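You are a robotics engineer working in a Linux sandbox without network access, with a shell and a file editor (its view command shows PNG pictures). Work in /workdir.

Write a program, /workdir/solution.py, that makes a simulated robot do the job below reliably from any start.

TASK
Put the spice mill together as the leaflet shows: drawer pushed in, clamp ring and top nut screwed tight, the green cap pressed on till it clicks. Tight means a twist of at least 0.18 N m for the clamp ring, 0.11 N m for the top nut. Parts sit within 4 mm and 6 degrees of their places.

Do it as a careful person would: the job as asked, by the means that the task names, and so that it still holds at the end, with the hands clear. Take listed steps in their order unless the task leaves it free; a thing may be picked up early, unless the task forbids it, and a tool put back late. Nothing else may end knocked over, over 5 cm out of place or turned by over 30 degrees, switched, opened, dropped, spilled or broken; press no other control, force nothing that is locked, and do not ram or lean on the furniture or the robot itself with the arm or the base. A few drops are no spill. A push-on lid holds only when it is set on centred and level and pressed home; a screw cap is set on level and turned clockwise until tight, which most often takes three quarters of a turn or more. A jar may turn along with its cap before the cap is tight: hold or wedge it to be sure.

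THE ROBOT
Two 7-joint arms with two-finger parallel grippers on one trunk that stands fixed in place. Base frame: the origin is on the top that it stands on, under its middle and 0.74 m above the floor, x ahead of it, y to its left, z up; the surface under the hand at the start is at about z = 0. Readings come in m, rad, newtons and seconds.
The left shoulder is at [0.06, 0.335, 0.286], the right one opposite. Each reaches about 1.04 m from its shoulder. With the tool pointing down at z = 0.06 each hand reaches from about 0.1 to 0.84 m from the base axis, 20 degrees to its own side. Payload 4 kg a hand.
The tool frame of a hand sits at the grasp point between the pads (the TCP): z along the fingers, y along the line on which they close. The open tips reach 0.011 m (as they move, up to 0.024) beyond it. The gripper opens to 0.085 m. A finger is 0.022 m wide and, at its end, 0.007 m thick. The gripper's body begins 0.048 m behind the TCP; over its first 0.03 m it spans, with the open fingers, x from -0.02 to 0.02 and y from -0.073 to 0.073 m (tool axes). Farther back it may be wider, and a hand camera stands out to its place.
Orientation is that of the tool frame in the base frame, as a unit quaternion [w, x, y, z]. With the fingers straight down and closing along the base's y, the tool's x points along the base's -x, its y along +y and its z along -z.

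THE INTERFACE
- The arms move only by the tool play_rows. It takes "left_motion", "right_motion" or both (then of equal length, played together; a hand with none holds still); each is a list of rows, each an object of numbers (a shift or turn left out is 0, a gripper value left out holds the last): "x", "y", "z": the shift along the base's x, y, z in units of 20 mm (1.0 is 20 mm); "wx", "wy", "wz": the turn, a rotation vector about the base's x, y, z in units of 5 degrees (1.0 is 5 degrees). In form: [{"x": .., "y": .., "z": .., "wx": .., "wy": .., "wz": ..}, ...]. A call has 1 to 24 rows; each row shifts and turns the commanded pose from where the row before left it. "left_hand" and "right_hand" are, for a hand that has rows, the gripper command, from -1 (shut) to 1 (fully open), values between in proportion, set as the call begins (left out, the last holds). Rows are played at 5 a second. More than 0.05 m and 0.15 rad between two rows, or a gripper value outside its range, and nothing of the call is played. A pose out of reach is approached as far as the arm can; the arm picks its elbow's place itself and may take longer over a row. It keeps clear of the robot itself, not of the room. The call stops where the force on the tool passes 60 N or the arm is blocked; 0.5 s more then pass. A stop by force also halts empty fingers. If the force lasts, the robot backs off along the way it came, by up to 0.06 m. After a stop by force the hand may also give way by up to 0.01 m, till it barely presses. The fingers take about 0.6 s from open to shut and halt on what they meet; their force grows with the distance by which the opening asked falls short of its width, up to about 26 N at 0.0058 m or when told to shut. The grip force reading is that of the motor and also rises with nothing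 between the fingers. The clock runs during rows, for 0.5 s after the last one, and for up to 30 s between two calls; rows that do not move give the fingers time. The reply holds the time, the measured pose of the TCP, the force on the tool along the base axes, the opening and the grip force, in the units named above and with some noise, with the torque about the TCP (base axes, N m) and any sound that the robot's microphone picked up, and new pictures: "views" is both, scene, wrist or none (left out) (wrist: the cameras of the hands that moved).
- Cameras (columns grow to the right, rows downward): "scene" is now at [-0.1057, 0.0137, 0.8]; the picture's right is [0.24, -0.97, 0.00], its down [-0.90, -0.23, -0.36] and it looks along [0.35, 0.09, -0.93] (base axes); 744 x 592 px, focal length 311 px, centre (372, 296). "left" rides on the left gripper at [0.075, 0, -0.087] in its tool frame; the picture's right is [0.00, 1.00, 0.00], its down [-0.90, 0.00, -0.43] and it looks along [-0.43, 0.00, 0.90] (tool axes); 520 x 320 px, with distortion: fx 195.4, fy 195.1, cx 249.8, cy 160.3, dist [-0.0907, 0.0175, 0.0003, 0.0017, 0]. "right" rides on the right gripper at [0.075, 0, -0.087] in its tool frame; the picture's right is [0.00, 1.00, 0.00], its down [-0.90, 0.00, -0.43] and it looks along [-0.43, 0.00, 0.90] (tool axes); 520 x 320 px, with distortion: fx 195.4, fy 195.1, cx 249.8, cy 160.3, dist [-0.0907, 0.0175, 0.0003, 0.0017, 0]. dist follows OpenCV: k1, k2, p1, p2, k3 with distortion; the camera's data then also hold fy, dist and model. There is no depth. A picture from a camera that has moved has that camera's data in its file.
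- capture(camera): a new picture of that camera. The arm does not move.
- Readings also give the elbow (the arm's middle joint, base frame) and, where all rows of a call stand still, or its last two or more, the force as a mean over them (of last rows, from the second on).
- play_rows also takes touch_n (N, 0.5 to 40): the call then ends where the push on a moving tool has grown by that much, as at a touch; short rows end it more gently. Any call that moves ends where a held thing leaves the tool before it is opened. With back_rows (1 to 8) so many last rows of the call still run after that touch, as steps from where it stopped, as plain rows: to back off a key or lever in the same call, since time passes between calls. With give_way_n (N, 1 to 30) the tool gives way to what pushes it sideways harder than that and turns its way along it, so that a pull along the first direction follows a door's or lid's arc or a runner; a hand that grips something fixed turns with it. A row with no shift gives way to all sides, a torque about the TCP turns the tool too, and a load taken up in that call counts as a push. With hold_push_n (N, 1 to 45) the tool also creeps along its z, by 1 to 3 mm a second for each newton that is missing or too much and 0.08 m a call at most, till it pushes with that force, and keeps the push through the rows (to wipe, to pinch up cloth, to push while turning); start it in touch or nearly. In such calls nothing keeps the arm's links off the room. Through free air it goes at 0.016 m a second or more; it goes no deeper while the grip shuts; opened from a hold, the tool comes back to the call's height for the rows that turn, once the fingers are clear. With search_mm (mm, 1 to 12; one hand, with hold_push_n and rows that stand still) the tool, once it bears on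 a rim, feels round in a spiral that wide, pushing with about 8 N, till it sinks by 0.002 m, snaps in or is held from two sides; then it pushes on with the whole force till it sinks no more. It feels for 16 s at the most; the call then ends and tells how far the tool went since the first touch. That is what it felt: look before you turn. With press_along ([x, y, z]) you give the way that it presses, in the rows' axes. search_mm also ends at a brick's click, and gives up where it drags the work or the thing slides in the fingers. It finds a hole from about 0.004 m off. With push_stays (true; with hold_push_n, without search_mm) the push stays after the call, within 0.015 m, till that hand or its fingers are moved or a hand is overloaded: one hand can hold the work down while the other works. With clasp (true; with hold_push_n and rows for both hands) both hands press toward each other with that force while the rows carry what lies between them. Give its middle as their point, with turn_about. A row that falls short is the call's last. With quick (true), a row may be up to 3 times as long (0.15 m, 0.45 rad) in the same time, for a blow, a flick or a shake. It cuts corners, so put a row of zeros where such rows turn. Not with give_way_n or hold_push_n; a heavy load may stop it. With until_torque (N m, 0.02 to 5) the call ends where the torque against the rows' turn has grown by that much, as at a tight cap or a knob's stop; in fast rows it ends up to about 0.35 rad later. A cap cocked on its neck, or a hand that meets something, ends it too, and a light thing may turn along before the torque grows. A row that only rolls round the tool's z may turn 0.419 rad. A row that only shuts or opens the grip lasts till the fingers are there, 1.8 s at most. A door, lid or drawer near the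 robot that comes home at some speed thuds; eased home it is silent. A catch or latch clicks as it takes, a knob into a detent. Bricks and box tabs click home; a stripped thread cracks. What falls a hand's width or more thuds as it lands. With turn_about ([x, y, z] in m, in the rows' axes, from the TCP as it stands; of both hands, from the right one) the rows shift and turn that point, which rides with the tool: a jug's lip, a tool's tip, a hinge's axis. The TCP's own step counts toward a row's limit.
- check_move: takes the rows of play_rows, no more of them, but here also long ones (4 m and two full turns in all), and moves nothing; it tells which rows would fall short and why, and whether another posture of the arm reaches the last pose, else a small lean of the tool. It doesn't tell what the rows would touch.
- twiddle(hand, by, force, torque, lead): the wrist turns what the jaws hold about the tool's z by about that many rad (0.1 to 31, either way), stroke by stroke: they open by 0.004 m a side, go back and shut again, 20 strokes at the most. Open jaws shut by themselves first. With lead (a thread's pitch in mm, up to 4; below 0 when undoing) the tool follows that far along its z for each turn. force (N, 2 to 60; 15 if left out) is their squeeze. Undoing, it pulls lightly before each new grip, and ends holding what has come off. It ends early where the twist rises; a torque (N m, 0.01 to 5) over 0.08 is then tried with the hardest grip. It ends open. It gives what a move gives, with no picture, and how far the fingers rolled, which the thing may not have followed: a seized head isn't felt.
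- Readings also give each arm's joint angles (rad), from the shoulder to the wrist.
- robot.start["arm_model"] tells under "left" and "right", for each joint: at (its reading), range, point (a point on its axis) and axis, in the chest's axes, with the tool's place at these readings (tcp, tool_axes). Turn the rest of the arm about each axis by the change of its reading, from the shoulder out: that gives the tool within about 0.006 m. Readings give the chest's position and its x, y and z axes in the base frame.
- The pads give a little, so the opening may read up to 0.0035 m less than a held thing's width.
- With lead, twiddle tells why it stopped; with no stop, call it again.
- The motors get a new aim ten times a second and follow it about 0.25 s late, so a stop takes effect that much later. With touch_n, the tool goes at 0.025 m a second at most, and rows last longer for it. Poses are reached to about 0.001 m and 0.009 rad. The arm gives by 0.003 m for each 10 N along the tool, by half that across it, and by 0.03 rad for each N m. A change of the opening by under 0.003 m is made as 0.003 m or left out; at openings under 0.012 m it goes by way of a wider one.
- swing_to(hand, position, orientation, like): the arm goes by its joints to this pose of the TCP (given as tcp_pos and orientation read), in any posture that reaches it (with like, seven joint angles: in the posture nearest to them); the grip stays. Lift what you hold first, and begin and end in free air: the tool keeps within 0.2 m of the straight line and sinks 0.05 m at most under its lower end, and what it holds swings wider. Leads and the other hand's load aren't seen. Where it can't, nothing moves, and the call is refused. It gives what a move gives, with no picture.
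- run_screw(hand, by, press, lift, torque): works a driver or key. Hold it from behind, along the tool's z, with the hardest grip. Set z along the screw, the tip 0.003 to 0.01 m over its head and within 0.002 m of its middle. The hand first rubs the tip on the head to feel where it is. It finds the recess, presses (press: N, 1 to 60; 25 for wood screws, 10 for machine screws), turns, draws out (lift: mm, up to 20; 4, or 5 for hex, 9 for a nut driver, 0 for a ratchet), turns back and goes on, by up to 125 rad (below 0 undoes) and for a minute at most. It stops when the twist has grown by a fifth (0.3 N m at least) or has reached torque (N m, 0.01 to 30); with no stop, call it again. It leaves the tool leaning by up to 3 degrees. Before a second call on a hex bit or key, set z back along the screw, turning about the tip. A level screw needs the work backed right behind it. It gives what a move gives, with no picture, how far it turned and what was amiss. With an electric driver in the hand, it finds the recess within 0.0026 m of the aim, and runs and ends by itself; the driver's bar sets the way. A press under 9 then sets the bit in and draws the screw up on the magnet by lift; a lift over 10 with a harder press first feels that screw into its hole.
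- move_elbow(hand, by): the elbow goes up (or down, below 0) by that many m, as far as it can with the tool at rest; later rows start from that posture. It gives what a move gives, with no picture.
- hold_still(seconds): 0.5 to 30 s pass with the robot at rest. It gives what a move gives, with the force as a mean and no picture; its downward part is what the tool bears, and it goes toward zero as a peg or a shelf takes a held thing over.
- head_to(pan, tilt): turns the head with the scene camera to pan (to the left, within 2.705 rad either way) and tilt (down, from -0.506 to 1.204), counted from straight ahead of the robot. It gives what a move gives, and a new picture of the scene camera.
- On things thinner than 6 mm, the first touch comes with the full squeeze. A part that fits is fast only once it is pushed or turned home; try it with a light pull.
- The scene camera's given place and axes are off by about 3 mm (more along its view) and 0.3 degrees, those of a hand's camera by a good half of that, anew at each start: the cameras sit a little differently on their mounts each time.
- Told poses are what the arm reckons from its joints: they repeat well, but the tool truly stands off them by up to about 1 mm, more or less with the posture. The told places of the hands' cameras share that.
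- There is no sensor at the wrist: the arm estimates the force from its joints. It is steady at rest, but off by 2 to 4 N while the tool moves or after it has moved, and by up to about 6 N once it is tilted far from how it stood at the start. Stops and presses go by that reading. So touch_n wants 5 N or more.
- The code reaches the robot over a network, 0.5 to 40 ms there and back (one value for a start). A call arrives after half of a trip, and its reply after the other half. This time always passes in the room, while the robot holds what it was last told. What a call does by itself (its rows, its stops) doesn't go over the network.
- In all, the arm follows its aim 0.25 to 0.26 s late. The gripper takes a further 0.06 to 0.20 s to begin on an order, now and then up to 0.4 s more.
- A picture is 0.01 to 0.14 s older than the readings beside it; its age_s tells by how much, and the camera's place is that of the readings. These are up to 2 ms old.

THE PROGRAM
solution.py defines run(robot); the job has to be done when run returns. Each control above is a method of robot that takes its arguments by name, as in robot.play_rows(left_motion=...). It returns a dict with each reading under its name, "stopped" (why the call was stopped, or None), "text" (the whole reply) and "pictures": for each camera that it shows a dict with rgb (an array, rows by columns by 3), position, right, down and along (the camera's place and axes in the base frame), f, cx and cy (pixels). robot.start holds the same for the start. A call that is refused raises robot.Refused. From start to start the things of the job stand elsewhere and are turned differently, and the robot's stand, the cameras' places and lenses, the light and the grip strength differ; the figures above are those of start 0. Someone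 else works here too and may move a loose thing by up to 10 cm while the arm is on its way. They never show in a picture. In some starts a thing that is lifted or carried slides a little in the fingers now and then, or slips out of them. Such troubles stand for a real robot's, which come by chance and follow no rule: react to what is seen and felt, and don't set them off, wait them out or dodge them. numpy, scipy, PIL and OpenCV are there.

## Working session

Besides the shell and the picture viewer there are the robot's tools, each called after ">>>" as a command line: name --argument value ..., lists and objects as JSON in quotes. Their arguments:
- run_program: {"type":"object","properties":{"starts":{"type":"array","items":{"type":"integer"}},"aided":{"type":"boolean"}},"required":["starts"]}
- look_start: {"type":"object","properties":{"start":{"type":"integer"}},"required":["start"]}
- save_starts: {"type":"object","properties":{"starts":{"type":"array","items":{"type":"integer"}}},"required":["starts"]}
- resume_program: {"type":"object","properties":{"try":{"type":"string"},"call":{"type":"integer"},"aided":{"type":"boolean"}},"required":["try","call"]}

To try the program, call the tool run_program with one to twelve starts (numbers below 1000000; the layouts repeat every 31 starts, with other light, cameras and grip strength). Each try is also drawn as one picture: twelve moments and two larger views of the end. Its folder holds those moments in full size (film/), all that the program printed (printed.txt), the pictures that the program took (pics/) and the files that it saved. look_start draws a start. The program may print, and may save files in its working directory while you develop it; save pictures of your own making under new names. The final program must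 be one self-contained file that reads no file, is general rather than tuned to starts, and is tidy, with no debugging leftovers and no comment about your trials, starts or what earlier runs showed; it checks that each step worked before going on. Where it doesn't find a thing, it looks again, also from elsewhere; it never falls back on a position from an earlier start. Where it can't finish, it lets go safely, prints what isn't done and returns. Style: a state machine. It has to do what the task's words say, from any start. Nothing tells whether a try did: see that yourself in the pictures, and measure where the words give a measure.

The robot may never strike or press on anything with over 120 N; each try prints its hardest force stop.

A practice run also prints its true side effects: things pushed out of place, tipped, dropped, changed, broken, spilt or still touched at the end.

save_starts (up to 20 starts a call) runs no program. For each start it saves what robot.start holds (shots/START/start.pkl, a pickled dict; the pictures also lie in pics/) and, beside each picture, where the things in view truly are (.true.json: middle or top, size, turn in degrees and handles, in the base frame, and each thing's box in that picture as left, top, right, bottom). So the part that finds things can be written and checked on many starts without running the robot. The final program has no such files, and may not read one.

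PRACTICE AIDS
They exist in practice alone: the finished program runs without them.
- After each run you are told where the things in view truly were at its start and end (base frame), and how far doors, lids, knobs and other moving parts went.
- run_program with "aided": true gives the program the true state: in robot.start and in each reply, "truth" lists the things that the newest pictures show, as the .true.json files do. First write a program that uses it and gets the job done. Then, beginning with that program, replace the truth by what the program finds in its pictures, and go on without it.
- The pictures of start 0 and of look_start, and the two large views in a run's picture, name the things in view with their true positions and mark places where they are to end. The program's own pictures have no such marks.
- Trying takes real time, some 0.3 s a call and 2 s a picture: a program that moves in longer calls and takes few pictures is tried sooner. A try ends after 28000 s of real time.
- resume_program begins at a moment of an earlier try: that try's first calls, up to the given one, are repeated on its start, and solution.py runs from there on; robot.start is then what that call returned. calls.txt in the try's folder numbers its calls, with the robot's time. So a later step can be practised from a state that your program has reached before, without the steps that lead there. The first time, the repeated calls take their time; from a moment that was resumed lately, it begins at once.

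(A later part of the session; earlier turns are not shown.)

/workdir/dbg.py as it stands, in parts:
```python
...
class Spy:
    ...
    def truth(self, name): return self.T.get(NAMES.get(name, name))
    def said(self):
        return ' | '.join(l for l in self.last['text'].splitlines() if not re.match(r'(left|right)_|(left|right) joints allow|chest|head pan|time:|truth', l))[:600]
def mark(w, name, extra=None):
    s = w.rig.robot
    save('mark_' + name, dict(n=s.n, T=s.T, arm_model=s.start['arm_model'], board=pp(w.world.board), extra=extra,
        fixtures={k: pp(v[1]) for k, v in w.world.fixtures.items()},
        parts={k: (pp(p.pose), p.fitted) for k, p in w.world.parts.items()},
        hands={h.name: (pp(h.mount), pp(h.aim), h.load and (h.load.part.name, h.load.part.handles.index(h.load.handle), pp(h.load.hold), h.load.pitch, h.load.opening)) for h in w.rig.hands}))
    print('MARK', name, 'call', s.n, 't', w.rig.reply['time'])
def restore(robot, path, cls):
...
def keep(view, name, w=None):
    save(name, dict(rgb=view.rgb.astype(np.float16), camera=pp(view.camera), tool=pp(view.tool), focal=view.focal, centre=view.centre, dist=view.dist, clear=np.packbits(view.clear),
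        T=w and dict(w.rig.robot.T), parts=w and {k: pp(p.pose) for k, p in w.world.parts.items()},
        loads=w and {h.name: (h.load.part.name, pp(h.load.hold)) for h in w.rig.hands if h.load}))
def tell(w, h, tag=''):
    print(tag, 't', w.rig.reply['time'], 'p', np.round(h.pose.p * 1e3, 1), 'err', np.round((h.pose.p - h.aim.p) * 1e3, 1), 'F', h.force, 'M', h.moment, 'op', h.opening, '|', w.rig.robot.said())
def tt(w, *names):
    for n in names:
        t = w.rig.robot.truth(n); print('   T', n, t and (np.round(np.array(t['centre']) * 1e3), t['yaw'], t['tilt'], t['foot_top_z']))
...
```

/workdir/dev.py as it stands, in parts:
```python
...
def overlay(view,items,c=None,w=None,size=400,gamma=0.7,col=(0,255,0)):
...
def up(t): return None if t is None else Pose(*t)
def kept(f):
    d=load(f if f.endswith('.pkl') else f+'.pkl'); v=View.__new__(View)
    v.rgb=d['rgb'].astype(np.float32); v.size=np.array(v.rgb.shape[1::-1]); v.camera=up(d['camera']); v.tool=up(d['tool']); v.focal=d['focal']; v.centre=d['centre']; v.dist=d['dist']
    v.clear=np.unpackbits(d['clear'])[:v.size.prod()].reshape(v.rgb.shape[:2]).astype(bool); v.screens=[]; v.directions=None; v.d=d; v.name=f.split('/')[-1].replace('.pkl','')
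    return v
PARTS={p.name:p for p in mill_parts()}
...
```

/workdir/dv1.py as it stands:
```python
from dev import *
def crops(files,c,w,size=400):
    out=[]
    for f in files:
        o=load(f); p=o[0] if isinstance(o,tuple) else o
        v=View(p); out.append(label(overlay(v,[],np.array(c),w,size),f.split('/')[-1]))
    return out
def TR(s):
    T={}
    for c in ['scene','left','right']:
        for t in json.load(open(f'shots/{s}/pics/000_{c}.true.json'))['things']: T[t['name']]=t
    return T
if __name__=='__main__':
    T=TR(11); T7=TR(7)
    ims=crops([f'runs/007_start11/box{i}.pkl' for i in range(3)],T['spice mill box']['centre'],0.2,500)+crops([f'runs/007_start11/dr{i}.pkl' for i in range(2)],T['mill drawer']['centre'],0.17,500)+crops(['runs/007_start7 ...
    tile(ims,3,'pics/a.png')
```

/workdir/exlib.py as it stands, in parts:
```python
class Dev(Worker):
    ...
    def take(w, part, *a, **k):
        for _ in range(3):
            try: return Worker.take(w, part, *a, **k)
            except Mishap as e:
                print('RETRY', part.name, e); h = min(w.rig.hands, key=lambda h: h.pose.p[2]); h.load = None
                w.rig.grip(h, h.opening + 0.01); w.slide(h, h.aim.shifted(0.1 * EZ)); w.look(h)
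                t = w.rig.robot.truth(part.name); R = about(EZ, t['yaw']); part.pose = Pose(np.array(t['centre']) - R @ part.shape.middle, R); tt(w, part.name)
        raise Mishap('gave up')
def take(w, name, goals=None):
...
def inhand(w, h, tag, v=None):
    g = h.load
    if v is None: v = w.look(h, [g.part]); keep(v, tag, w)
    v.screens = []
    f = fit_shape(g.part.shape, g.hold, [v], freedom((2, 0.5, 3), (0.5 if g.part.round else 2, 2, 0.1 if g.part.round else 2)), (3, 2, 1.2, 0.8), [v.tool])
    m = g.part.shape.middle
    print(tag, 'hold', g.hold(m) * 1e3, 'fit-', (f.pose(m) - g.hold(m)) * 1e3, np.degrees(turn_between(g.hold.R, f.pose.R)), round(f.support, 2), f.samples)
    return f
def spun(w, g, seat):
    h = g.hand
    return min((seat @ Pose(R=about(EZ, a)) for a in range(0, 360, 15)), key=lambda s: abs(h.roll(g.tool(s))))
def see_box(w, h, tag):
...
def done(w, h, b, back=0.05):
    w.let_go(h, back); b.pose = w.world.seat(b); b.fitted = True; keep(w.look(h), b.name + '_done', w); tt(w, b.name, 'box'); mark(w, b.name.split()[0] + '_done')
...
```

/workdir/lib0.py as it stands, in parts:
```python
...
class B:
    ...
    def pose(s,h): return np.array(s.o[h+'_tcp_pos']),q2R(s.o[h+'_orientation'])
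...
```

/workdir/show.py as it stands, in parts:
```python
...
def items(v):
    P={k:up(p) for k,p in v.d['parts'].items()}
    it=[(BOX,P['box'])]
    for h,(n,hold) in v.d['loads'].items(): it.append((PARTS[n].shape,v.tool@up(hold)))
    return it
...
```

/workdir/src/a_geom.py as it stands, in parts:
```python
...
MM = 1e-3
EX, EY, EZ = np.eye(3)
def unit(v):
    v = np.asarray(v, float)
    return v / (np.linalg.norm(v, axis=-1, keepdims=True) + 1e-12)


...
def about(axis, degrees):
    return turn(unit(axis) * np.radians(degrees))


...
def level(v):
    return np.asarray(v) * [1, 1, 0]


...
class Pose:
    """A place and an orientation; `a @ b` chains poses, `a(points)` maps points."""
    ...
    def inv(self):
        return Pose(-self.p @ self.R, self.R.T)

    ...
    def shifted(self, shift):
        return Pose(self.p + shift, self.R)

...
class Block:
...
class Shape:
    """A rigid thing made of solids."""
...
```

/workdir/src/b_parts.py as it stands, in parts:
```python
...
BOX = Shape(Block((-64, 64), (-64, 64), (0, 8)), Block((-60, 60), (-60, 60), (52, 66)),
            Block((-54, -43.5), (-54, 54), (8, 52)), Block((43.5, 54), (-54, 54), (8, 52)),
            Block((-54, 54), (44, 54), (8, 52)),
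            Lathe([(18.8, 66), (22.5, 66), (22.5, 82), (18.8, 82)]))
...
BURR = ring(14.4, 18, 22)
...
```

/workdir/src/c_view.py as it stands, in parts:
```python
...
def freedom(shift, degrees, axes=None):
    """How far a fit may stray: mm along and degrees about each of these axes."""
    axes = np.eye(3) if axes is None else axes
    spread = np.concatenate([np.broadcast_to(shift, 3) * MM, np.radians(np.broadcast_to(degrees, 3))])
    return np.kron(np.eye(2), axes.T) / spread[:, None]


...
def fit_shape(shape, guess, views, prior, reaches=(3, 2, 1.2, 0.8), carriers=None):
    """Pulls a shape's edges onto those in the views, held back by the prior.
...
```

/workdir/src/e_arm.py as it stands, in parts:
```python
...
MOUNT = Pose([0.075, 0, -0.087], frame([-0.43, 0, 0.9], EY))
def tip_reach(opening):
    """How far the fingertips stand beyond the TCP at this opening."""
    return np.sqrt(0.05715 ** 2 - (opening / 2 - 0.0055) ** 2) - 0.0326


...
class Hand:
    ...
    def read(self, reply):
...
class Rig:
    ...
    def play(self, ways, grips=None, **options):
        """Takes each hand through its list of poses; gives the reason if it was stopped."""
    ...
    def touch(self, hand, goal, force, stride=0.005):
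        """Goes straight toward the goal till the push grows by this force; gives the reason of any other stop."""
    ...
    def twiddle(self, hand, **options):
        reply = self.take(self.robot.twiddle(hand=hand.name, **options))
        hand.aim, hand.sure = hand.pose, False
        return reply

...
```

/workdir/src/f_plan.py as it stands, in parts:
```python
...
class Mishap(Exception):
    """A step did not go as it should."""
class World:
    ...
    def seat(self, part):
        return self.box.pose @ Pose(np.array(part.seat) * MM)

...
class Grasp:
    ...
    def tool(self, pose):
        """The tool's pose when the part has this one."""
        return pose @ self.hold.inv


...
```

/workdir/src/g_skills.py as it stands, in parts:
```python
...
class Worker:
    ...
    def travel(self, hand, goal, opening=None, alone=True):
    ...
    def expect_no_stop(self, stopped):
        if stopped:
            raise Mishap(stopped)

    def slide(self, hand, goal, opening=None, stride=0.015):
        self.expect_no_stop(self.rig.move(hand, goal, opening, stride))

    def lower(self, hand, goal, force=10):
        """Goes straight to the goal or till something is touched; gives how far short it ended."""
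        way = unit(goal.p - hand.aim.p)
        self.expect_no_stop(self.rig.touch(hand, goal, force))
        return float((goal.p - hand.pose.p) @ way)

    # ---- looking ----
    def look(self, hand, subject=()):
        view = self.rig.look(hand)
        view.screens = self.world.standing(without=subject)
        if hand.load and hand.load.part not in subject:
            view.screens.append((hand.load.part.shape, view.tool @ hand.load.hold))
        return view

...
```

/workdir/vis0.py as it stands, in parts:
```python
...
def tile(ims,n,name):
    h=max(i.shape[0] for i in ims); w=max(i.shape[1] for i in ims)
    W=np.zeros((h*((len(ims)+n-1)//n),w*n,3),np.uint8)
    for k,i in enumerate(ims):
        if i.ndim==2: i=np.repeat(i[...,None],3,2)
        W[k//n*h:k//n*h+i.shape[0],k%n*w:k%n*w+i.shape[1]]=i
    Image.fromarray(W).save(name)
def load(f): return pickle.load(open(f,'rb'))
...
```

```bash
cd /workdir && head -72 runs/016_start10/printed.txt | cut -c1-170
```

```text
burr ring right seen [ 0.92 -0.16 -0.01] 0.45 open 0.05 pitch 0
taken t 140.0 p [221.  308.8  78.4] err [ 0.1 -0.   0.2] F [-0.7 -1.9 -2.1] M [ 0.4  -0.1   0.08] op 0.036 | 
burr ring_over box [3.23 0.45 0.06] -0.46 0.69 282
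burr ring_over hold [-0.54  0.   20.6 ] fit- [-0.3   0.1   1.14] [-0.01  1.98 -0.  ] 0.71 131
OFF (0, 0) err [-0.2   0.09]
  probe short 4.9 xy err [-0.42 -0.52] F [-2.2 -0.2  2.4] stopped 2.2
search dt 4.7 went [-1.  -0.9 -7.1] F [-0.6 -0.7  1. ] | the right tool went since the first touch: [-0.0009, -0.0009, -0.0069] | stopped in row 2 (right hand): it sank a
   rel [-1.94 -0.5  -7.79]
   T burr ring (array([312.,   9.,  97.]), -30.0, 5, [0.085, 0.11])
o0 box [-0.04  0.28  0.09] 0.09 0.66 282
o0 hold [-0.54  0.   20.6 ] fit- [0.09 0.12 1.05] [0.02 1.65 0.  ] 0.49 131
OFF (0, 0) err [-0.05 -0.29]
  probe short 4.8 xy err [ 0.32 -0.09] F [-0.8 -0.3  2.4] stopped 2.0
search dt 4.7 went [-1.1 -2.1 -7.1] F [-1.6 -0.5  2.3] | the right tool went since the first touch: [-0.0014, -0.0019, -0.0071] | stopped in row 2 (right hand): it sank a
   rel [-2.28  0.44 -7.7 ]
   T burr ring (array([312.,   8.,  97.]), -30.0, 5, [0.085, 0.11])
o1 box [ 0.15 -0.37  0.04] -0.12 0.68 284
o1 hold [-0.54  0.   20.6 ] fit- [0.01 0.08 1.06] [0.03 1.6  0.  ] 0.49 131
OFF (0.8, 0) err [1.66 0.5 ]
  probe short 4.8 xy err [0.17 0.29] F [-1.6 -2.2  1.8] stopped 2.0
search dt 8.6 went [-1.4 -2.4 -7.1] F [-0.3  0.6  2. ] | the right tool went since the first touch: [-0.0016, -0.0026, -0.0071] | stopped in row 2 (right hand): it sank a
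   rel [-1.64  0.02 -7.67]
   T burr ring (array([312.,   8.,  98.]), -30.0, 5, [0.085, 0.11])
o2 box [-0.07  0.23  0.03] -0.04 0.67 284
o2 hold [-0.54  0.   20.6 ] fit- [-0.61  0.07  0.84] [0.02 1.42 0.  ] 0.44 132
OFF (-0.8, 0) err [-0.4  -0.17]
  probe short 3.5 xy err [0.06 0.33] F [-0.2 -1.9  1.9] stopped 2.5
search dt 5.1 went [-0.5 -1.3 -5.9] F [-1.8  0.2  3.2] | the right tool went since the first touch: [-0.0004, -0.0014, -0.0059] | stopped in row 2 (right hand): it sank a
   rel [-1.86  0.12 -7.64]
   T burr ring (array([312.,   8.,  98.]), -29.0, 7, [0.085, 0.111])
o3 box [ 0.06 -0.13  0.02] 0.04 0.67 282
o3 hold [-0.54  0.   20.6 ] fit- [-0.06  0.04  0.39] [ 0.   -0.29  0.  ] 0.43 132
OFF (0, 0.8) err [-0.11  0.86]
  probe short 3.4 xy err [-0.3   0.57] F [-1.3 -0.1  1.1] stopped 2.2
search dt 8.5 went [-1.5 -2.3 -4.6] F [-2.4  0.   2.1] | the right tool went since the first touch: [-0.0014, -0.0022, -0.0047] | stopped in row 2 (right hand): it sank a
   rel [-2.4   0.13 -8.81]
   T burr ring (array([312.,   8.,  99.]), -28.0, 17, [0.083, 0.115])
o4 box [ 0.19 -0.01  0.05] 0.05 0.68 284
o4 hold [-0.54  0.   20.6 ] fit- [-0.24 -0.07  0.59] [-0.    0.23 -0.  ] 0.26 136
OFF (0, -0.8) err [ 0.48 -1.1 ]
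  probe short 3.1 xy err [0.29 0.27] F [ 0.5 -0.1  1.7] stopped 2.4
search dt 11.5 went [-0.5 -2.8 -4. ] F [-0.9  0.6  2. ] | the right tool went since the first touch: [-0.0008, -0.0027, -0.003] | stopped in row 2 (right hand): it sank a
   rel [-2.29  0.31 -9.07]
   T burr ring (array([312.,   7., 100.]), -29.0, 24, [0.083, 0.118])
o5 box [ 0.17  0.18 -0.01] 0.05 0.67 284
o5 hold [-0.54  0.   20.6 ] fit- [ 0.13  0.03 -0.55] [-0.01  0.15 -0.  ] 0.24 133
OFF (-1.6, 0) err [-0.67  0.44]
  probe short 0.3 xy err [0.05 0.38] F [-1.5 -0.2  2.9]  2.3
   rel [ -1.25  -0.15 -10.27]
   T burr ring (array([312.,   8., 101.]), -28.0, 24, [0.084, 0.119])
o6 box [ 0.01  0.19 -0.05] -0.04 0.68 286
o6 hold [-0.54  0.   20.6 ] fit- [ 0.05 -0.11 -0.17] [ 0.02 -0.16  0.  ] 0.23 132
OFF (1.6, 0) err [ 2.46 -0.38]
  probe short 3.3 xy err [0.11 0.63] F [-0.7 -1.1  1.4] stopped 2.4
search dt 9.9 went [-2.  -3.7 -4.5] F [-1.3 -1.4  1. ] | the right tool went since the first touch: [-0.0022, -0.0037, -0.0043] | stopped in row 2 (right hand): it sank a
   rel [-2.   -0.07 -8.82]
   T burr ring (array([312.,   8., 100.]), -28.0, 26, [0.082, 0.118])
o7 box [-0.02 -0.05 -0.01] 0.05 0.67 278
o7 hold [-0.54  0.   20.6 ] fit- [ 0.13  0.13 -0.15] [0.01 0.18 0.  ] 0.25 133
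OFF (0, 2) err [0.2  2.38]
  probe short 2.6 xy err [-1.07  0.98] F [-2.4 -0.7  1.7] stopped 2.4
search dt 8.1 went [-1.4 -1.7 -3.8] F [-1.   0.6  1.2] | the right tool went since the first touch: [-0.0016, -0.0017, -0.0042] | stopped in row 2 (right hand): it sank a
   rel [-1.88  0.24 -8.83]
   T burr ring (array([312.,   8., 100.]), -28.0, 27, [0.082, 0.118])
o8 box [-0.03  0.15 -0.02] 0.02 0.67 282
o8 hold [-0.54  0.   20.6 ] fit- [ 0.35 -0.03 -0.4 ] [-0.03 -0.08  0.  ] 0.26 132
OFF (0, 0) err [-0.3   0.04]
  probe short 1.5 xy err [-0.22  0.11] F [-0.5  0.7  0.8] stopped 2.7
search dt 6.3 went [-0.5 -1.7 -3. ] F [-0.1 -0.2  1.4] | the right tool went since the first touch: [-0.0007, -0.002, -0.0031] | stopped in row 2 (right hand): it sank an
   rel [-1.73  0.19 -8.55]
   T burr ring (array([312.,   8., 100.]), -28.0, 28, [0.081, 0.118])
   T burr ring (array([312.,   8., 100.]), -28.0, 28, [0.082, 0.118])
```

```bash
cd /workdir && cat > t.py <<'E'
from dev import *
COL=Shape(BOX.solids[-1])
ims=[]
for f in ['runs/010_start10/burr_in','runs/016_start10/burr ring_over','runs/010_start10/burr_over','runs/014_start10/shut']:
    v=kept(f); P={k:up(p) for k,p in v.d['parts'].items()}
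    held=[(PARTS[n].shape,v.tool@up(hold)) for h,(n,hold) in v.d['loads'].items()]
    v.screens=held
    b=fit_shape(BOX,P['box'],[v],freedom((5,5,.5),(.1,.1,3)),(4,3,2,1.2,.8))
    b2=fit_shape(BOX,b.pose,[v],freedom(5,3),(2,1.2,.8,.8))
    print(f,'box',b.pose.p*1e3,b.support,'free',b2.pose.p*1e3,b2.pose.z*57.3,'tool',v.tool.p*1e3,v.tool.R[:,0],v.tool.z*57.3)
    v.screens=held+[(BOX,b.pose)]
    c=fit_shape(COL,b.pose,[v],freedom((5,5,.1),.1),(2,1.2,.8)); print('  collar',v.tool.R.T@(c.pose.p-b.pose.p)*1e3,c.support)
    it=[(BOX,b.pose)]
    if not held:
        s=b.pose.shifted(.066*EZ); v.screens=[(BOX,b.pose)]
        c=fit_shape(BURR,s,[v],freedom((5,5,.1),.1),(2,1.2,.8)); print('  burr',v.tool.R.T@(c.pose.p-s.p)*1e3,c.support); it.append((BURR,s))
    v.screens=held
    cc=b.pose([0,0,.085 if not held else .1])
    ims+= [overlay(v,it+held,cc,.1),overlay(v,[],cc,.1)]
v=kept('runs/016_start10/see1_burr ring'); P={k:up(p) for k,p in v.d['parts'].items()}
c=fit_shape(BURR,P['burr ring'],[v],freedom((5,5,.3),.1),(4,3,2,1.2,.8))
ims+=[overlay(v,[(BURR,c.pose)],w=.07),overlay(v,[],c.pose(BURR.middle),.07)]
tile(ims,4,'pics/t.png')
E
python3 t.py
```

```text
runs/010_start10/burr_in box [309.55   9.29  12.08] 0.6377010557515456 free [309.71   9.25  12.38] [-0.1   0.63 57.3 ] tool [309.6   9.3 168. ] [0.5  0.86 0.  ] [  0.13   0.11 -57.3 ]
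  collar [-0.87 -0.06 -0.01] 0.5291132849076163
  burr [0.79 0.2  0.  ] 0.5750094280254764
runs/016_start10/burr ring_over box [312.24   9.37  12.02] 0.6833702336344901 free [312.55   9.52  12.21] [-0.29 -0.23 57.3 ] tool [309.3   9.2 154.5] [0.5  0.86 0.  ] [  0.16   0.09 -57.3 ]
  collar [-0.36 -0.13 -0.  ] 0.6775317355709761
runs/010_start10/burr_over box [309.52   9.3   12.05] 0.6989580119922463 free [309.77   9.39  12.41] [-0.22 -0.07 57.3 ] tool [309.1   8.6 165. ] [ 0.5   0.87 -0.  ] [  0.1   -0.09 -57.3 ]
  collar [-0.34 -0.06  0.  ] 0.7444784962680773
runs/014_start10/shut box [308.03   9.05  12.01] 0.6442033181918196 free [308.44   9.06  11.78] [-0.35 -0.01 57.3 ] tool [198.6   9.8 138.1] [-0.   -1.    0.01] [ -0.75  -0.51 -57.29]
  collar [-0.05  0.14  0.  ] 0.5929810951559854
  burr [-1.12 -0.38 -0.02] 0.31227794020087757
```

View /workdir/pics/t.png

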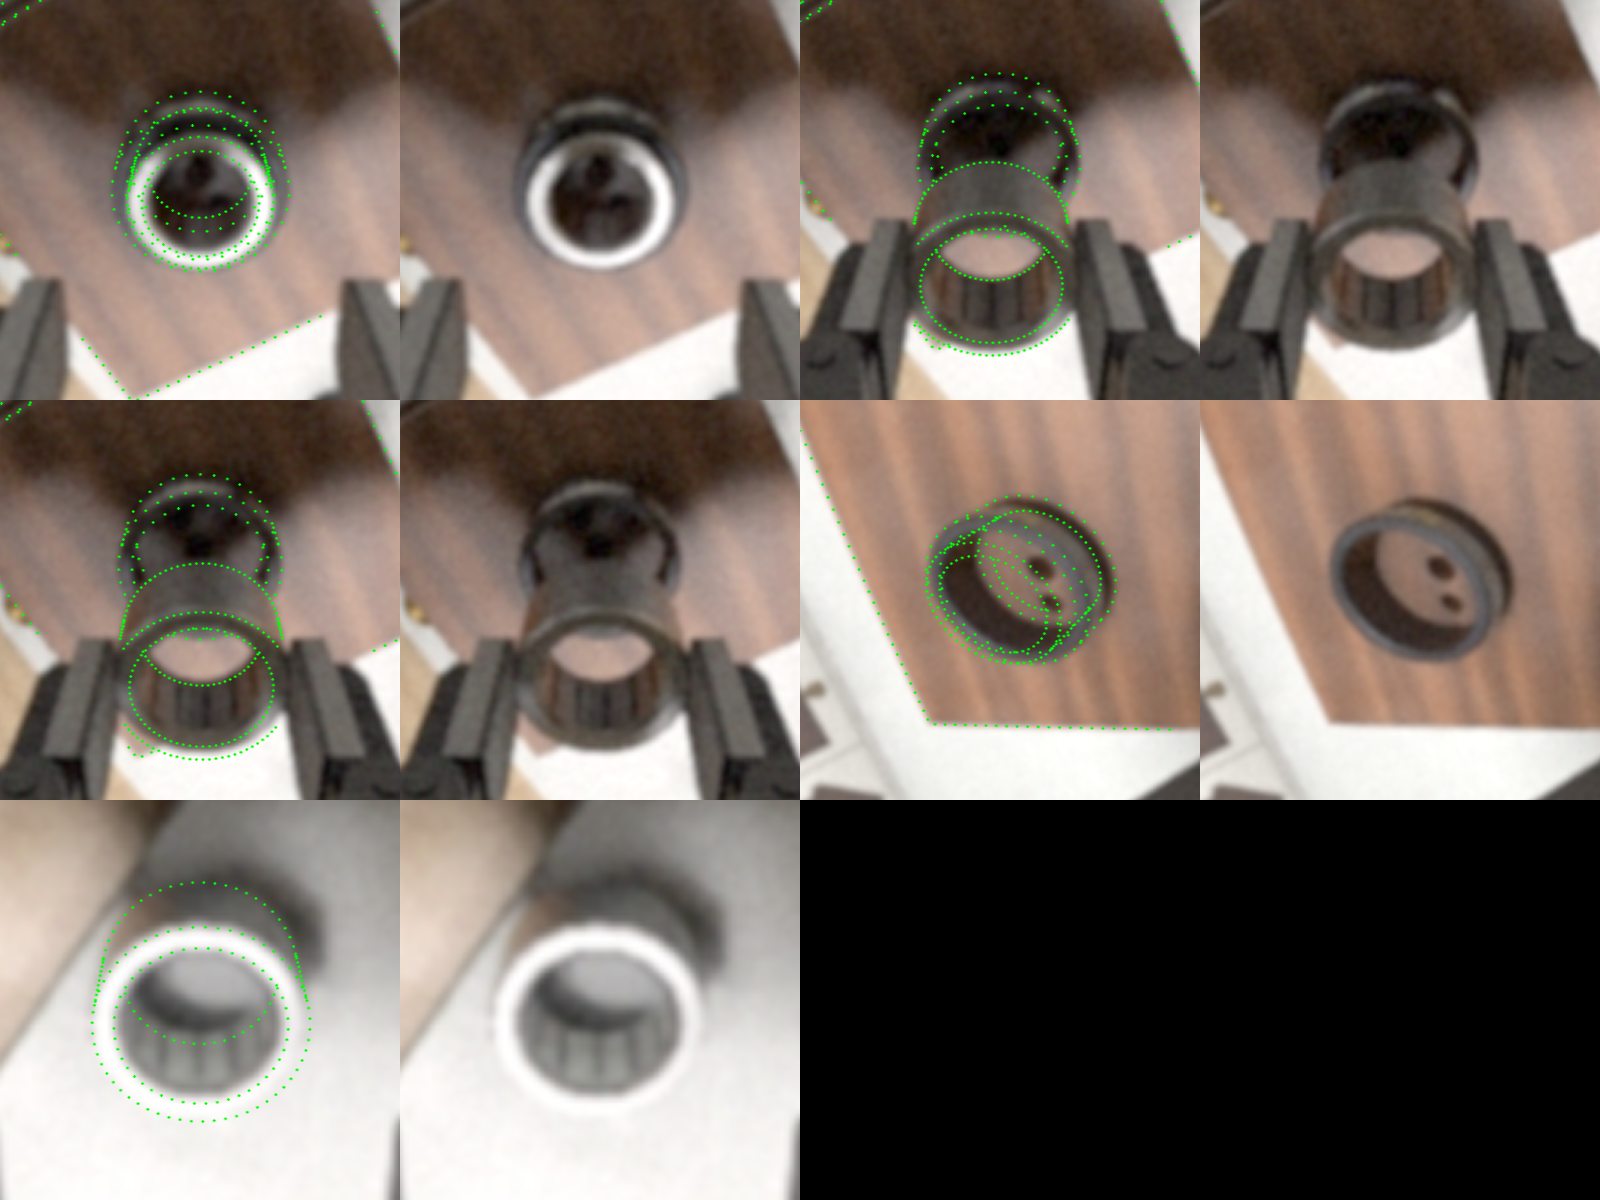

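```bash
cd /workdir && cat >> exlib.py <<'E'
def dither(w, h, T, n=7):
    g = h.load; D = []; tl = []
    for k in range(n):
        w.slide(h, T.shifted(np.array([1, -1, 1]) * (k * 1.43e-3 * (1 if k % 2 else -1)) * 0.5))
        v = w.look(h, [g.part]); t = w.rig.robot.truth(g.part.name); D.append(np.array(t['centre']) - v.tool.p); tl.append(t['tilt'])
    D = np.array(D) * 1e3; m = (D.max(0) + D.min(0)) / 2
    print('DITHER base', m, 'tool', v.tool.R.T @ m, 'spread', D.max(0) - D.min(0), 'tilt', tl, 'tool z', v.tool.z[:2] * 57.3); keep(v, 'dith%d' % w.rig.robot.n, w); inhand(w, h, 'd', v)
E
cat > ex.py <<'E'
def run(robot):
    t0 = time.time(); w, _ = restore(robot, '/workdir/runs/010_start10/mark_drawer_done.pkl', Dev); L, R = w.rig.hands; W = w.world
    for name, hov in (('burr ring', 0.045),):
        g = take(w, name); h = g.hand; b = g.part; print('part', b.pose.p * 1e3, 'tool x', h.pose.R[:, 0])
        dither(w, h, h.aim)
        T = g.tool(spun(w, g, W.seat(b))).shifted(hov * EZ)
        for a in (-90, 90, 0):
            w.travel(h, T @ Pose(R=about(EZ, a))); dither(w, h, h.aim); see_box(w, h, 'b%d' % a); print('box', W.box.pose.p * 1e3); tt(w, 'box')
        mark(w, 'over')
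        T0 = g.tool(spun(w, g, W.seat(b)))
        for off in (-1.2, -0.6, 0.0, -1.8, 0.6):
            T = T0 @ Pose([off * MM, 0, 0]); w.slide(h, T.shifted(0.019 * EZ)); 
            for z in (17, 16, 15, 14):
                w.slide(h, T.shifted(z * MM * EZ), stride=0.001); print('off', off, z, T0.inv(h.pose.p) * 1e3, 'F', h.force)
            w.look(h); tt(w, name); w.slide(h, T.shifted(0.025 * EZ))
    print(time.time() - t0)
E
./mk
```

```text
(no output)
```

>>> resume_program --try "010_start10" --call 56 --aided true

```text
start 10: the program ran to its end; ended at 227 s after 106 calls; force stops 0; side effects: mill burr is still touched; picture: runs/017_start10/film.png
truly, at the start (base frame, m): spice mill box middle [0.311, 0.1, 0.053], turned 92.0 degrees; mill drawer middle [0.375, 0.387, 0.032], turned 22.0 degrees; burr ring middle [0.22, 0.309, 0.023], turned 34.0 degrees; mill spindle middle [0.39, 0.22, 0.078], turned -90.0 degrees; mill hopper middle [0.459, -0.171, 0.035], turned -78.0 degrees; hopper lid middle [0.365, -0.298, 0.024], turned -90.0 degrees; thrust washer middle [0.446, 0.282, 0.016], turned 127.0 degrees; mill crank middle [0.256, -0.201, 0.035], turned 175.0 degrees; lock collar middle [0.34, 0.29, 0.016], turned -90.0 degrees; crank knob middle [0.15, -0.108, 0.013], turned 73.0 degrees; clamp ring middle [0.165, 0.183, 0.008], turned 162.0 degrees; top nut middle [0.288, -0.148, 0.021], turned -17.0 degrees; knob cap middle [0.245, -0.313, 0.019], turned -169.0 degrees; spice mill leaflet middle [0.58, 0.26, 0.133], turned -90.0 degrees; white work board middle [0.34, 0.07, 0.012], turned -90.0 degrees
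truly, at the end (base frame, m): spice mill box middle [0.312, 0.009, 0.053], turned -90.0 degrees; mill drawer middle [0.291, 0.009, 0.042], turned -90.0 degrees; burr ring middle [0.313, 0.008, 0.113], turned -30.0 degrees; mill spindle middle [0.39, 0.22, 0.078], turned -90.0 degrees; mill hopper middle [0.459, -0.171, 0.035], turned -78.0 degrees; hopper lid middle [0.365, -0.298, 0.024], turned -90.0 degrees; thrust washer middle [0.446, 0.282, 0.016], turned 127.0 degrees; mill crank middle [0.256, -0.201, 0.035], turned 175.0 degrees; lock collar middle [0.34, 0.29, 0.016], turned -90.0 degrees; crank knob middle [0.15, -0.108, 0.013], turned 73.0 degrees; clamp ring middle [0.165, 0.183, 0.008], turned 162.0 degrees; top nut middle [0.288, -0.148, 0.021], turned -17.0 degrees; knob cap middle [0.245, -0.313, 0.019], turned -169.0 degrees; white work board middle [0.34, 0.07, 0.012], turned -90.0 degrees; checked towel middle [0.325, 0.62, 0.024], its own corners [[0.222, 0.707, 0.005], [0.299, 0.627, 0.001], [0.443, 0.628, 0.001], [0.359, 0.512, 0.002]], 16% lying open; spice mill leaflet middle [0.58, 0.26, 0.133], turned -90.0 degrees
 ] 0.76 130
DITHER base [ -1.75   0.45 -18.65] tool [ 1.75 -0.42 18.65] spread [0.9 0.5 0.7] tilt [0, 0, 0, 0, 0, 0, 0] tool z [-0.07 -0.18]
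d hold [ 0.58  0.   18.5 ] fit- [-0.32  0.13  0.82] [-0.04  1.02 -0.  ] 0.64 131
b-90 box [ 3.39  0.79 -0.01] -0.43 0.71 278
box [312.41   9.68  11.94]
   T box (array([312.,   9.,  53.]), -90.0, 0, [0.012, 0.094])
DITHER base [  1.5   -1.75 -18.55] tool [ 2.07  0.79 18.56] spread [1.2 0.7 0.9] tilt [0, 0, 0, 0, 0, 0, 0] tool z [ 0.33 -0.08]
d hold [ 0.58  0.   18.5 ] fit- [-0.15  0.02  0.82] [-0.02  0.5  -0.  ] 0.62 132
b90 box [-0.23 -0.01  0.11] 0.14 0.72 225
box [312.18   9.68  12.06]
   T box (array([312.,   9.,  53.]), -90.0, 0, [0.012, 0.094])
DITHER base [  0.65   0.9  -18.65] tool [ 1.04  0.13 18.65] spread [1.1 1.  0.9] tilt [0, 0, 0, 0, 0, 0, 0] tool z [0.04 0.2 ]
d hold [ 0.58  0.   18.5 ] fit- [-0.59  0.04  1.07] [-0.03  1.57  0.  ] 0.69 131
b0 box [ 0.17 -0.59  0.02] -0.18 0.7 282
box [312.35   9.09  12.08]
   T box (array([312.,   9.,  53.]), -90.0, 0, [0.012, 0.094])
MARK over call 127 t 196.4
off -1.2 17 [ -2.42   0.79 -16.32] F [-0.5 -0.6  0.1]
off -1.2 16 [ -2.29   0.83 -15.92] F [-0.3 -0.6  0. ]
off -1.2 15 [ -2.29   0.83 -15.82] F [-0.9 -1.3  3.8]
off -1.2 14 [ -2.29   0.83 -15.82] F [-1.6 -1.6  6. ]
   T burr ring (array([312.,   7., 105.]), -30.0, 0, [0.094, 0.116])
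off -0.6 17 [ -1.87   0.93 -16.42] F [-1.  -1.5  1.9]
off -0.6 16 [ -1.82   1.02 -16.02] F [-0.7 -1.6  4.1]
off -0.6 15 [ -1.82   1.02 -16.02] F [-1.1 -1.9  5.7]
off -0.6 14 [ -1.74   0.97 -16.02] F [-1.5 -2.3  8.1]
   T burr ring (array([313.,   8., 105.]), -30.0, 0, [0.094, 0.116])
off 0.0 17 [ -1.77   1.1  -16.82] F [-0.5 -0.8 -0.1]
off 0.0 16 [ -1.62   0.78 -15.92] F [-0.5 -0.3  1.2]
off 0.0 15 [ -1.58   0.64 -15.92] F [-1.  -1.   3.7]
off 0.0 14 [ -1.58   0.64 -15.82] F [-1.4 -1.3  6.2]
   T burr ring (array([313.,   8., 105.]), -30.0, 0, [0.094, 0.116])
off -1.8 17 [ -2.82   0.91 -16.72] F [ 0.5 -1.2  1.9]
off -1.8 16 [ -2.73   0.86 -16.22] F [ 0.6 -1.3  1.9]
off -1.8 15 [ -2.59   0.89 -15.92] F [ 0.2 -1.9  5.4]
off -1.8 14 [ -2.51   0.84 -15.82] F [-0.3 -2.3  7.9]
   T burr ring (array([312.,   7., 105.]), -30.0, 0, [0.094, 0.116])
off 0.6 17 [ -0.21   0.41 -16.82] F [ 0.6  0.1 -0.2]
off 0.6 16 [ -0.59   0.75 -15.62] F [ 0.1  0.3 -0.5]
off 0.6 15 [ -0.24   0.55 -15.42] F [-0.9  0.3  1.9]
off 0.6 14 [ -0.29   0.46 -15.32] F [-1.   1.   2.1]
   T burr ring (array([313.,   9., 105.]), -30.0, 0, [0.093, 0.116])
230.89754056930542
```

```bash
cd /workdir && head -24 runs/017_start10/printed.txt | cut -c1-170
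```

```text
burr ring right seen [ 0.82  0.04 -0.01] 0.46 open 0.05 pitch 0
taken t 141.5 p [221.  308.3  77.7] err [ 0.2 -0.7 -0.5] F [ 0.2 -1.7 -2.8] M [ 0.34 -0.03 -0.06] op 0.036 | 
part [220.82 309.04  12.  ] tool x [-0.56  0.83  0.  ]
DITHER base [ -0.4    0.85 -18.65] tool [ 0.89  0.12 18.65] spread [1.  0.9 0.9] tilt [0, 0, 0, 0, 0, 0, 0] tool z [0.01 0.14]
d hold [ 0.58  0.   18.5 ] fit- [-1.22  0.09  1.61] [ 0.01  1.74 -0.  ] 0.76 130
DITHER base [ -1.75   0.45 -18.65] tool [ 1.75 -0.42 18.65] spread [0.9 0.5 0.7] tilt [0, 0, 0, 0, 0, 0, 0] tool z [-0.07 -0.18]
d hold [ 0.58  0.   18.5 ] fit- [-0.32  0.13  0.82] [-0.04  1.02 -0.  ] 0.64 131
b-90 box [ 3.39  0.79 -0.01] -0.43 0.71 278
box [312.41   9.68  11.94]
   T box (array([312.,   9.,  53.]), -90.0, 0, [0.012, 0.094])
DITHER base [  1.5   -1.75 -18.55] tool [ 2.07  0.79 18.56] spread [1.2 0.7 0.9] tilt [0, 0, 0, 0, 0, 0, 0] tool z [ 0.33 -0.08]
d hold [ 0.58  0.   18.5 ] fit- [-0.15  0.02  0.82] [-0.02  0.5  -0.  ] 0.62 132
b90 box [-0.23 -0.01  0.11] 0.14 0.72 225
box [312.18   9.68  12.06]
   T box (array([312.,   9.,  53.]), -90.0, 0, [0.012, 0.094])
DITHER base [  0.65   0.9  -18.65] tool [ 1.04  0.13 18.65] spread [1.1 1.  0.9] tilt [0, 0, 0, 0, 0, 0, 0] tool z [0.04 0.2 ]
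d hold [ 0.58  0.   18.5 ] fit- [-0.59  0.04  1.07] [-0.03  1.57  0.  ] 0.69 131
b0 box [ 0.17 -0.59  0.02] -0.18 0.7 282
box [312.35   9.09  12.08]
   T box (array([312.,   9.,  53.]), -90.0, 0, [0.012, 0.094])
MARK over call 127 t 196.4
off -1.2 17 [ -2.42   0.79 -16.32] F [-0.5 -0.6  0.1]
off -1.2 16 [ -2.29   0.83 -15.92] F [-0.3 -0.6  0. ]
off -1.2 15 [ -2.29   0.83 -15.82] F [-0.9 -1.3  3.8]
```

```bash
cd /workdir && ls runs/017_start10/*.pkl; cat fitdim.py; cat > t.py <<'E'
from dev import *
ims=[]
m=load('runs/017_start10/mark_over.pkl'); print([ (up(h[0]).p-MOUNT.p)*1e3 for h in m['hands'].values()])
for f in sorted(glob.glob('runs/017_start10/dith*.pkl')):
    v=kept(f); hold=up(v.d['loads']['right'][1]); mid=hold(BURR.middle)
    true=hold.shifted(np.array([1.85,0.15,18.62])*MM-mid)
    c=fit_shape(BURR,true,[v],freedom((5,5,.05),.05),(2,1.2,.8),[v.tool]); print(c.pose(BURR.middle)*1e3,c.support)
    tip=tip_reach(.036)*1e3
    pads=Shape(*[Block((-11,11),(s*18,s*25),(tip-37.5,tip)) for s in (1,-1)])
    cc=(v.tool@true)(BURR.middle)
    ims+=[overlay(v,[(BURR,v.tool@true),(pads,v.tool)],cc,.075,size=520)]
tile(ims[:3],3,'pics/t.png')
E
python3 t.py
```

```text
runs/017_start10/b-90.pkl
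runs/017_start10/b0.pkl
runs/017_start10/b90.pkl
runs/017_start10/dith110.pkl
runs/017_start10/dith126.pkl
runs/017_start10/dith79.pkl
runs/017_start10/dith94.pkl
runs/017_start10/mark_over.pkl
runs/017_start10/see1_burr ring.pkl
from dv1 import *
def tpose(t,shape,extra=None):
    R=about(EZ,t['yaw'])
    return Pose(np.array(t['centre'])-R@shape.middle,R)
def getview(f):
    o=load(f); p=o[0] if isinstance(o,tuple) else o
    v=View(p); v.name=f.split('/')[-2][4:]+'/'+f.split('/')[-1][:-4]; v.o=o[1] if isinstance(o,tuple) else None
    return v
def alledges(shape,eye,sp):
    pieces=[pc for s in shape.solids for pc in s.creases(sp)]+[c for s in shape.solids for c in s.contours(eye,sp)]
    return [np.vstack(x) for x in zip(*pieces)]
def fitdims(make,par,free,groups,reaches=(4,3,3,2,2,1.5,1.2,1,1,0.8),sig=3.0,viewfree=0.5,posefree=(2,2,0.5,0.3,0.3,3)):
    """groups: list of [pose, views]; each view gets own small offset"""
    par=dict(par); p0=dict(par); nv=sum(len(g[1]) for g in groups)
    N=len(free)+6*len(groups)+6*nv
    g0=[g[0] for g in groups]; off=np.zeros((nv,6)); acc=np.zeros((len(groups),6))
    for reach in reaches:
        sh=make(**par); shs=[make(**{**par,k:par[k]+0.003}) for k in free]
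        A=[];b=[];w=[];vi=0
        for gi,(pose,views) in enumerate(groups):
            for v in views:
                ps=pose.turned(turn(off[vi,3:]),v.camera.p).shifted(off[vi,:3]); v.ps=ps
                eye=ps.inv(v.camera.p); sp=2.03*v.metres_per_pixel(ps(sh.middle))
                P,T=alledges(sh,eye,sp); keep=~sh.hides(P,eye)&v.shows(v.pixels(ps(P)))&v.unscreened(ps(P))
                X=ps(P[keep]); uv,n=v.normals(X,T[keep]@ps.R.T)
                if len(X)<4: vi+=1; continue
                gap,cl=v.nearest_edges(uv,n,reach)
                pull=np.column_stack([((v.pixels(X+1e-4*a)-uv)*n).sum(1) for a in np.eye(3)])/1e-4
                J=np.zeros((len(X),N))
                for k,s2 in enumerate(shs):
                    P2,_=alledges(s2,eye,sp)
                    if len(P2)==len(P): J[:,k]=(((P2-P)[keep]@ps.R.T)*pull).sum(1)/0.003
                c=len(free)+6*gi; J[:,c:c+3]=pull; J[:,c+3:c+6]=np.cross(X-pose.p,pull)
                c=len(free)+6*len(groups)+6*vi; J[:,c:c+3]=pull; J[:,c+3:c+6]=np.cross(X-v.camera.p,pull)
                A.append(J);b.append(gap);w.append(cl);vi+=1
        A=np.vstack(A);b=np.concatenate(b);w=np.concatenate(w)
        sd=np.concatenate([[sig]*len(free),np.tile(np.array(posefree)*[1e-3,1e-3,1e-3,.0175,.0175,.0175],len(groups)),np.tile(viewfree*np.array([1e-3]*3+[.004]*3),nv)])
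        cur=np.concatenate([[par[k]-p0[k] for k in free],acc.ravel(),off.ravel()])
        x=np.zeros(N)
        for _ in range(4):
            t=0.25*w/(1+((b-A@x)/(0.6*reach))**2)**2
            H=A.T@(A*t[:,None])+np.diag(sd**-2.); x=np.linalg.solve(H,A.T@(t*b)-cur/sd**2)
        for k,f in enumerate(free): par[f]+=x[k]
        for gi,g in enumerate(groups):
            s=x[len(free)+6*gi:][:6]; acc[gi]+=s; g[0]=g[0].turned(turn(s[3:]),g[0].p).shifted(s[:3])
        off+=x[len(free)+6*len(groups):].reshape(-1,6)
    C=np.sqrt(np.diag(np.linalg.inv(H)))
    print({k:f'{par[k]:.1f}±{C[i]:.1f}' for i,k in enumerate(free)})
    for gi in range(len(groups)): print('pose moved',acc[gi,:3]*1e3,np.degrees(acc[gi,3:]))
    return par,make(**par)
def show(sh,groups,name,n=4,size=400,w=None):
    tile([label(overlay(v,[(sh,v.ps)],size=size,w=w),v.name) for g in groups for v in g[1]],n,name)
[array([-1.24,  1.9 ,  0.21]), array([ 0.31, -0.43, -0.77])]
[ 1.09 -0.02 18.62] 0.5955071062720633
[ 1.16  0.2  18.62] 0.666340626766117
[ 1.07  0.24 18.62] 0.571753549609094
[ 0.94  0.23 18.62] 0.6734922973312275
```

View /workdir/pics/t.png

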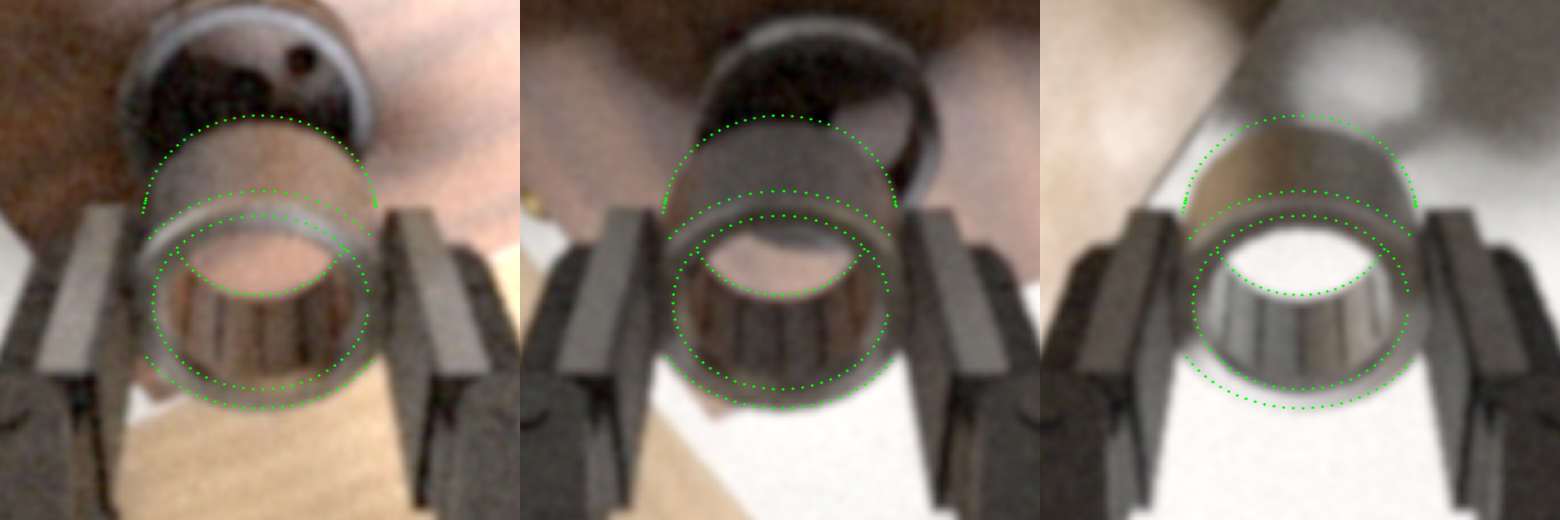

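```bash
cd /workdir && python3 - <<'E'
s=open('src/g_skills.py').read()
s=s.replace('''    def lower(self, hand, goal, force=10):
        """Goes straight to the goal or till something is touched; gives how far short it ended."""
        way = unit(goal.p - hand.aim.p)
        self.expect_no_stop(self.rig.touch(hand, goal, force))
        return float((goal.p - hand.pose.p) @ way)
''','''    def lower(self, hand, goal, force=10, stride=0.005):
        """Goes straight to the goal or till something is touched; gives how far short it ended."""
        way = unit(goal.p - hand.aim.p)
        self.expect_no_stop(self.rig.touch(hand, goal, force, stride))
        return float((goal.p - hand.pose.p) @ way)

    def feel_in(self, hand, seat, slack):
        """Lowers the load to within `slack` of its seat, and feels round for the hole wherever it bears earlier."""
        for _ in range(8):
            goal = Pose([*hand.aim.p[:2], seat.p[2] - MM], seat.R)
            if self.lower(hand, goal, 5, 1.5 * MM) < slack + MM:
                return
            self.peck(hand, seat)
        raise Mishap('the %s does not go down' % hand.load.part.name)

    def peck(self, hand, seat):
        """Dabs the load on a rim, each time where the hole is now likeliest, till it sinks."""
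        steps = np.arange(-20, 21) * 0.2 * MM
        places = np.stack(np.meshgrid(steps, steps), -1)
        chance = (1 + ((places / [MM, 0.7 * MM]) ** 2).sum(-1) / 4) ** -3
        rim, place, lag = hand.pose.p[2], seat.inv(hand.pose.p)[:2], hand.aim.p - hand.pose.p
        for k in range(40):
            target = level(seat([*place, 0]) + lag)
            way = [Pose([*hand.aim.p[:2], rim + 2 * MM], seat.R), Pose(target + (rim + 2.5 * MM) * EZ, seat.R)] * (k > 0)
            way += way[1:] + [Pose(target + (rim - depth * MM) * EZ, seat.R) for depth in (0.5, 2.5)]
            self.expect_no_stop(self.rig.play({hand: way}))
            print('   peck', k, place * 1e3, seat.inv(hand.pose.p)[:2] * 1e3, round((hand.pose.p[2] - rim) * 1e3, 1), hand.force)
            if hand.pose.p[2] < rim - 1.5 * MM:
                return
            lag += 0.5 * (hand.aim.p - hand.pose.p - lag)
            missed = np.linalg.norm(places - seat.inv(hand.pose.p)[:2], axis=-1)
            chance *= 1 - 0.9 * np.exp(-(missed / (0.55 * MM)) ** 4)
            place = places.reshape(-1, 2)[np.argmax(ndimage.gaussian_filter(chance, 1.8))]
        raise Mishap('the %s finds no hole' % hand.load.part.name)
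''')
open('src/g_skills.py','w').write(s)
s=open('exlib.py').read()
s+='''
def aimed(w, g, tag):
    h, b = g.hand, g.part
    v = see_box(w, h, tag); v.screens = []
    f = fit_shape(b.shape, g.hold, [v], freedom((2, 0.3, 0.2), (0.1, 0.1, 0.1 if b.round else 2)), (3, 2, 1.2, 0.8), [v.tool]); m = b.shape.middle
    print(tag, 'hold', g.hold(m) * 1e3, 'tight', (f.pose(m) - g.hold(m)) * 1e3, round(f.support, 2))
    g.hold = g.hold.shifted((f.pose(m) - g.hold(m)) * [1, 0, 0])
def put(w, name, entry, slack=0.002, stop=0.0, hover=0.03):
    W = w.world; b = W.parts[name]; g = take(w, name); h = g.hand
    w.travel(h, g.tool(spun(w, g, W.seat(b))).shifted((entry + hover) * EZ)); mark(w, name.split()[0] + '_over')
    aimed(w, g, name + '_over'); T = g.tool(spun(w, g, W.seat(b)))
    w.slide(h, T.shifted((entry + 0.004) * EZ)); h.aim, h.sure = h.pose, True; w.slide(h, T.shifted((entry + 0.003) * EZ))
    try: w.feel_in(h, T.shifted(stop * EZ), slack)
    except Mishap as e: print('MISHAP', e)
    print(name, 'in', T.inv(h.pose.p) * 1e3, 'F', h.force); keep(w.look(h), name + '_in', w); tt(w, name, 'box')
    return b, g, h, T
'''
open('exlib.py','w').write(s)
E
cat > ex.py <<'E'
def run(robot):
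    t0 = time.time(); w, _ = restore(robot, '/workdir/runs/010_start10/mark_drawer_done.pkl', Dev); L, R = w.rig.hands; W = w.world
    b, g, h, T = put(w, 'burr ring', 0.016, stop=0.009); done(w, h, b)
    b, g, h, T = put(w, 'clamp ring', 0.013, slack=0.006); mark(w, 'clamp_on')
    for k in range(3):
        w.rig.twiddle(h, by=6.0, force=20, torque=0.25, lead=1.5); tell(w, h, 'tw'); keep(w.look(h), 'clamp_tw%d' % k, w); tt(w, 'clamp ring', 'box')
        if 'fingers rolled: 6' not in w.rig.robot.said() and k: break
    done(w, h, b)
    b, g, h, T = put(w, 'spindle', 0.035); done(w, h, b, 0.06)
    print(time.time() - t0)
E
./mk
```

```text
(no output)
```

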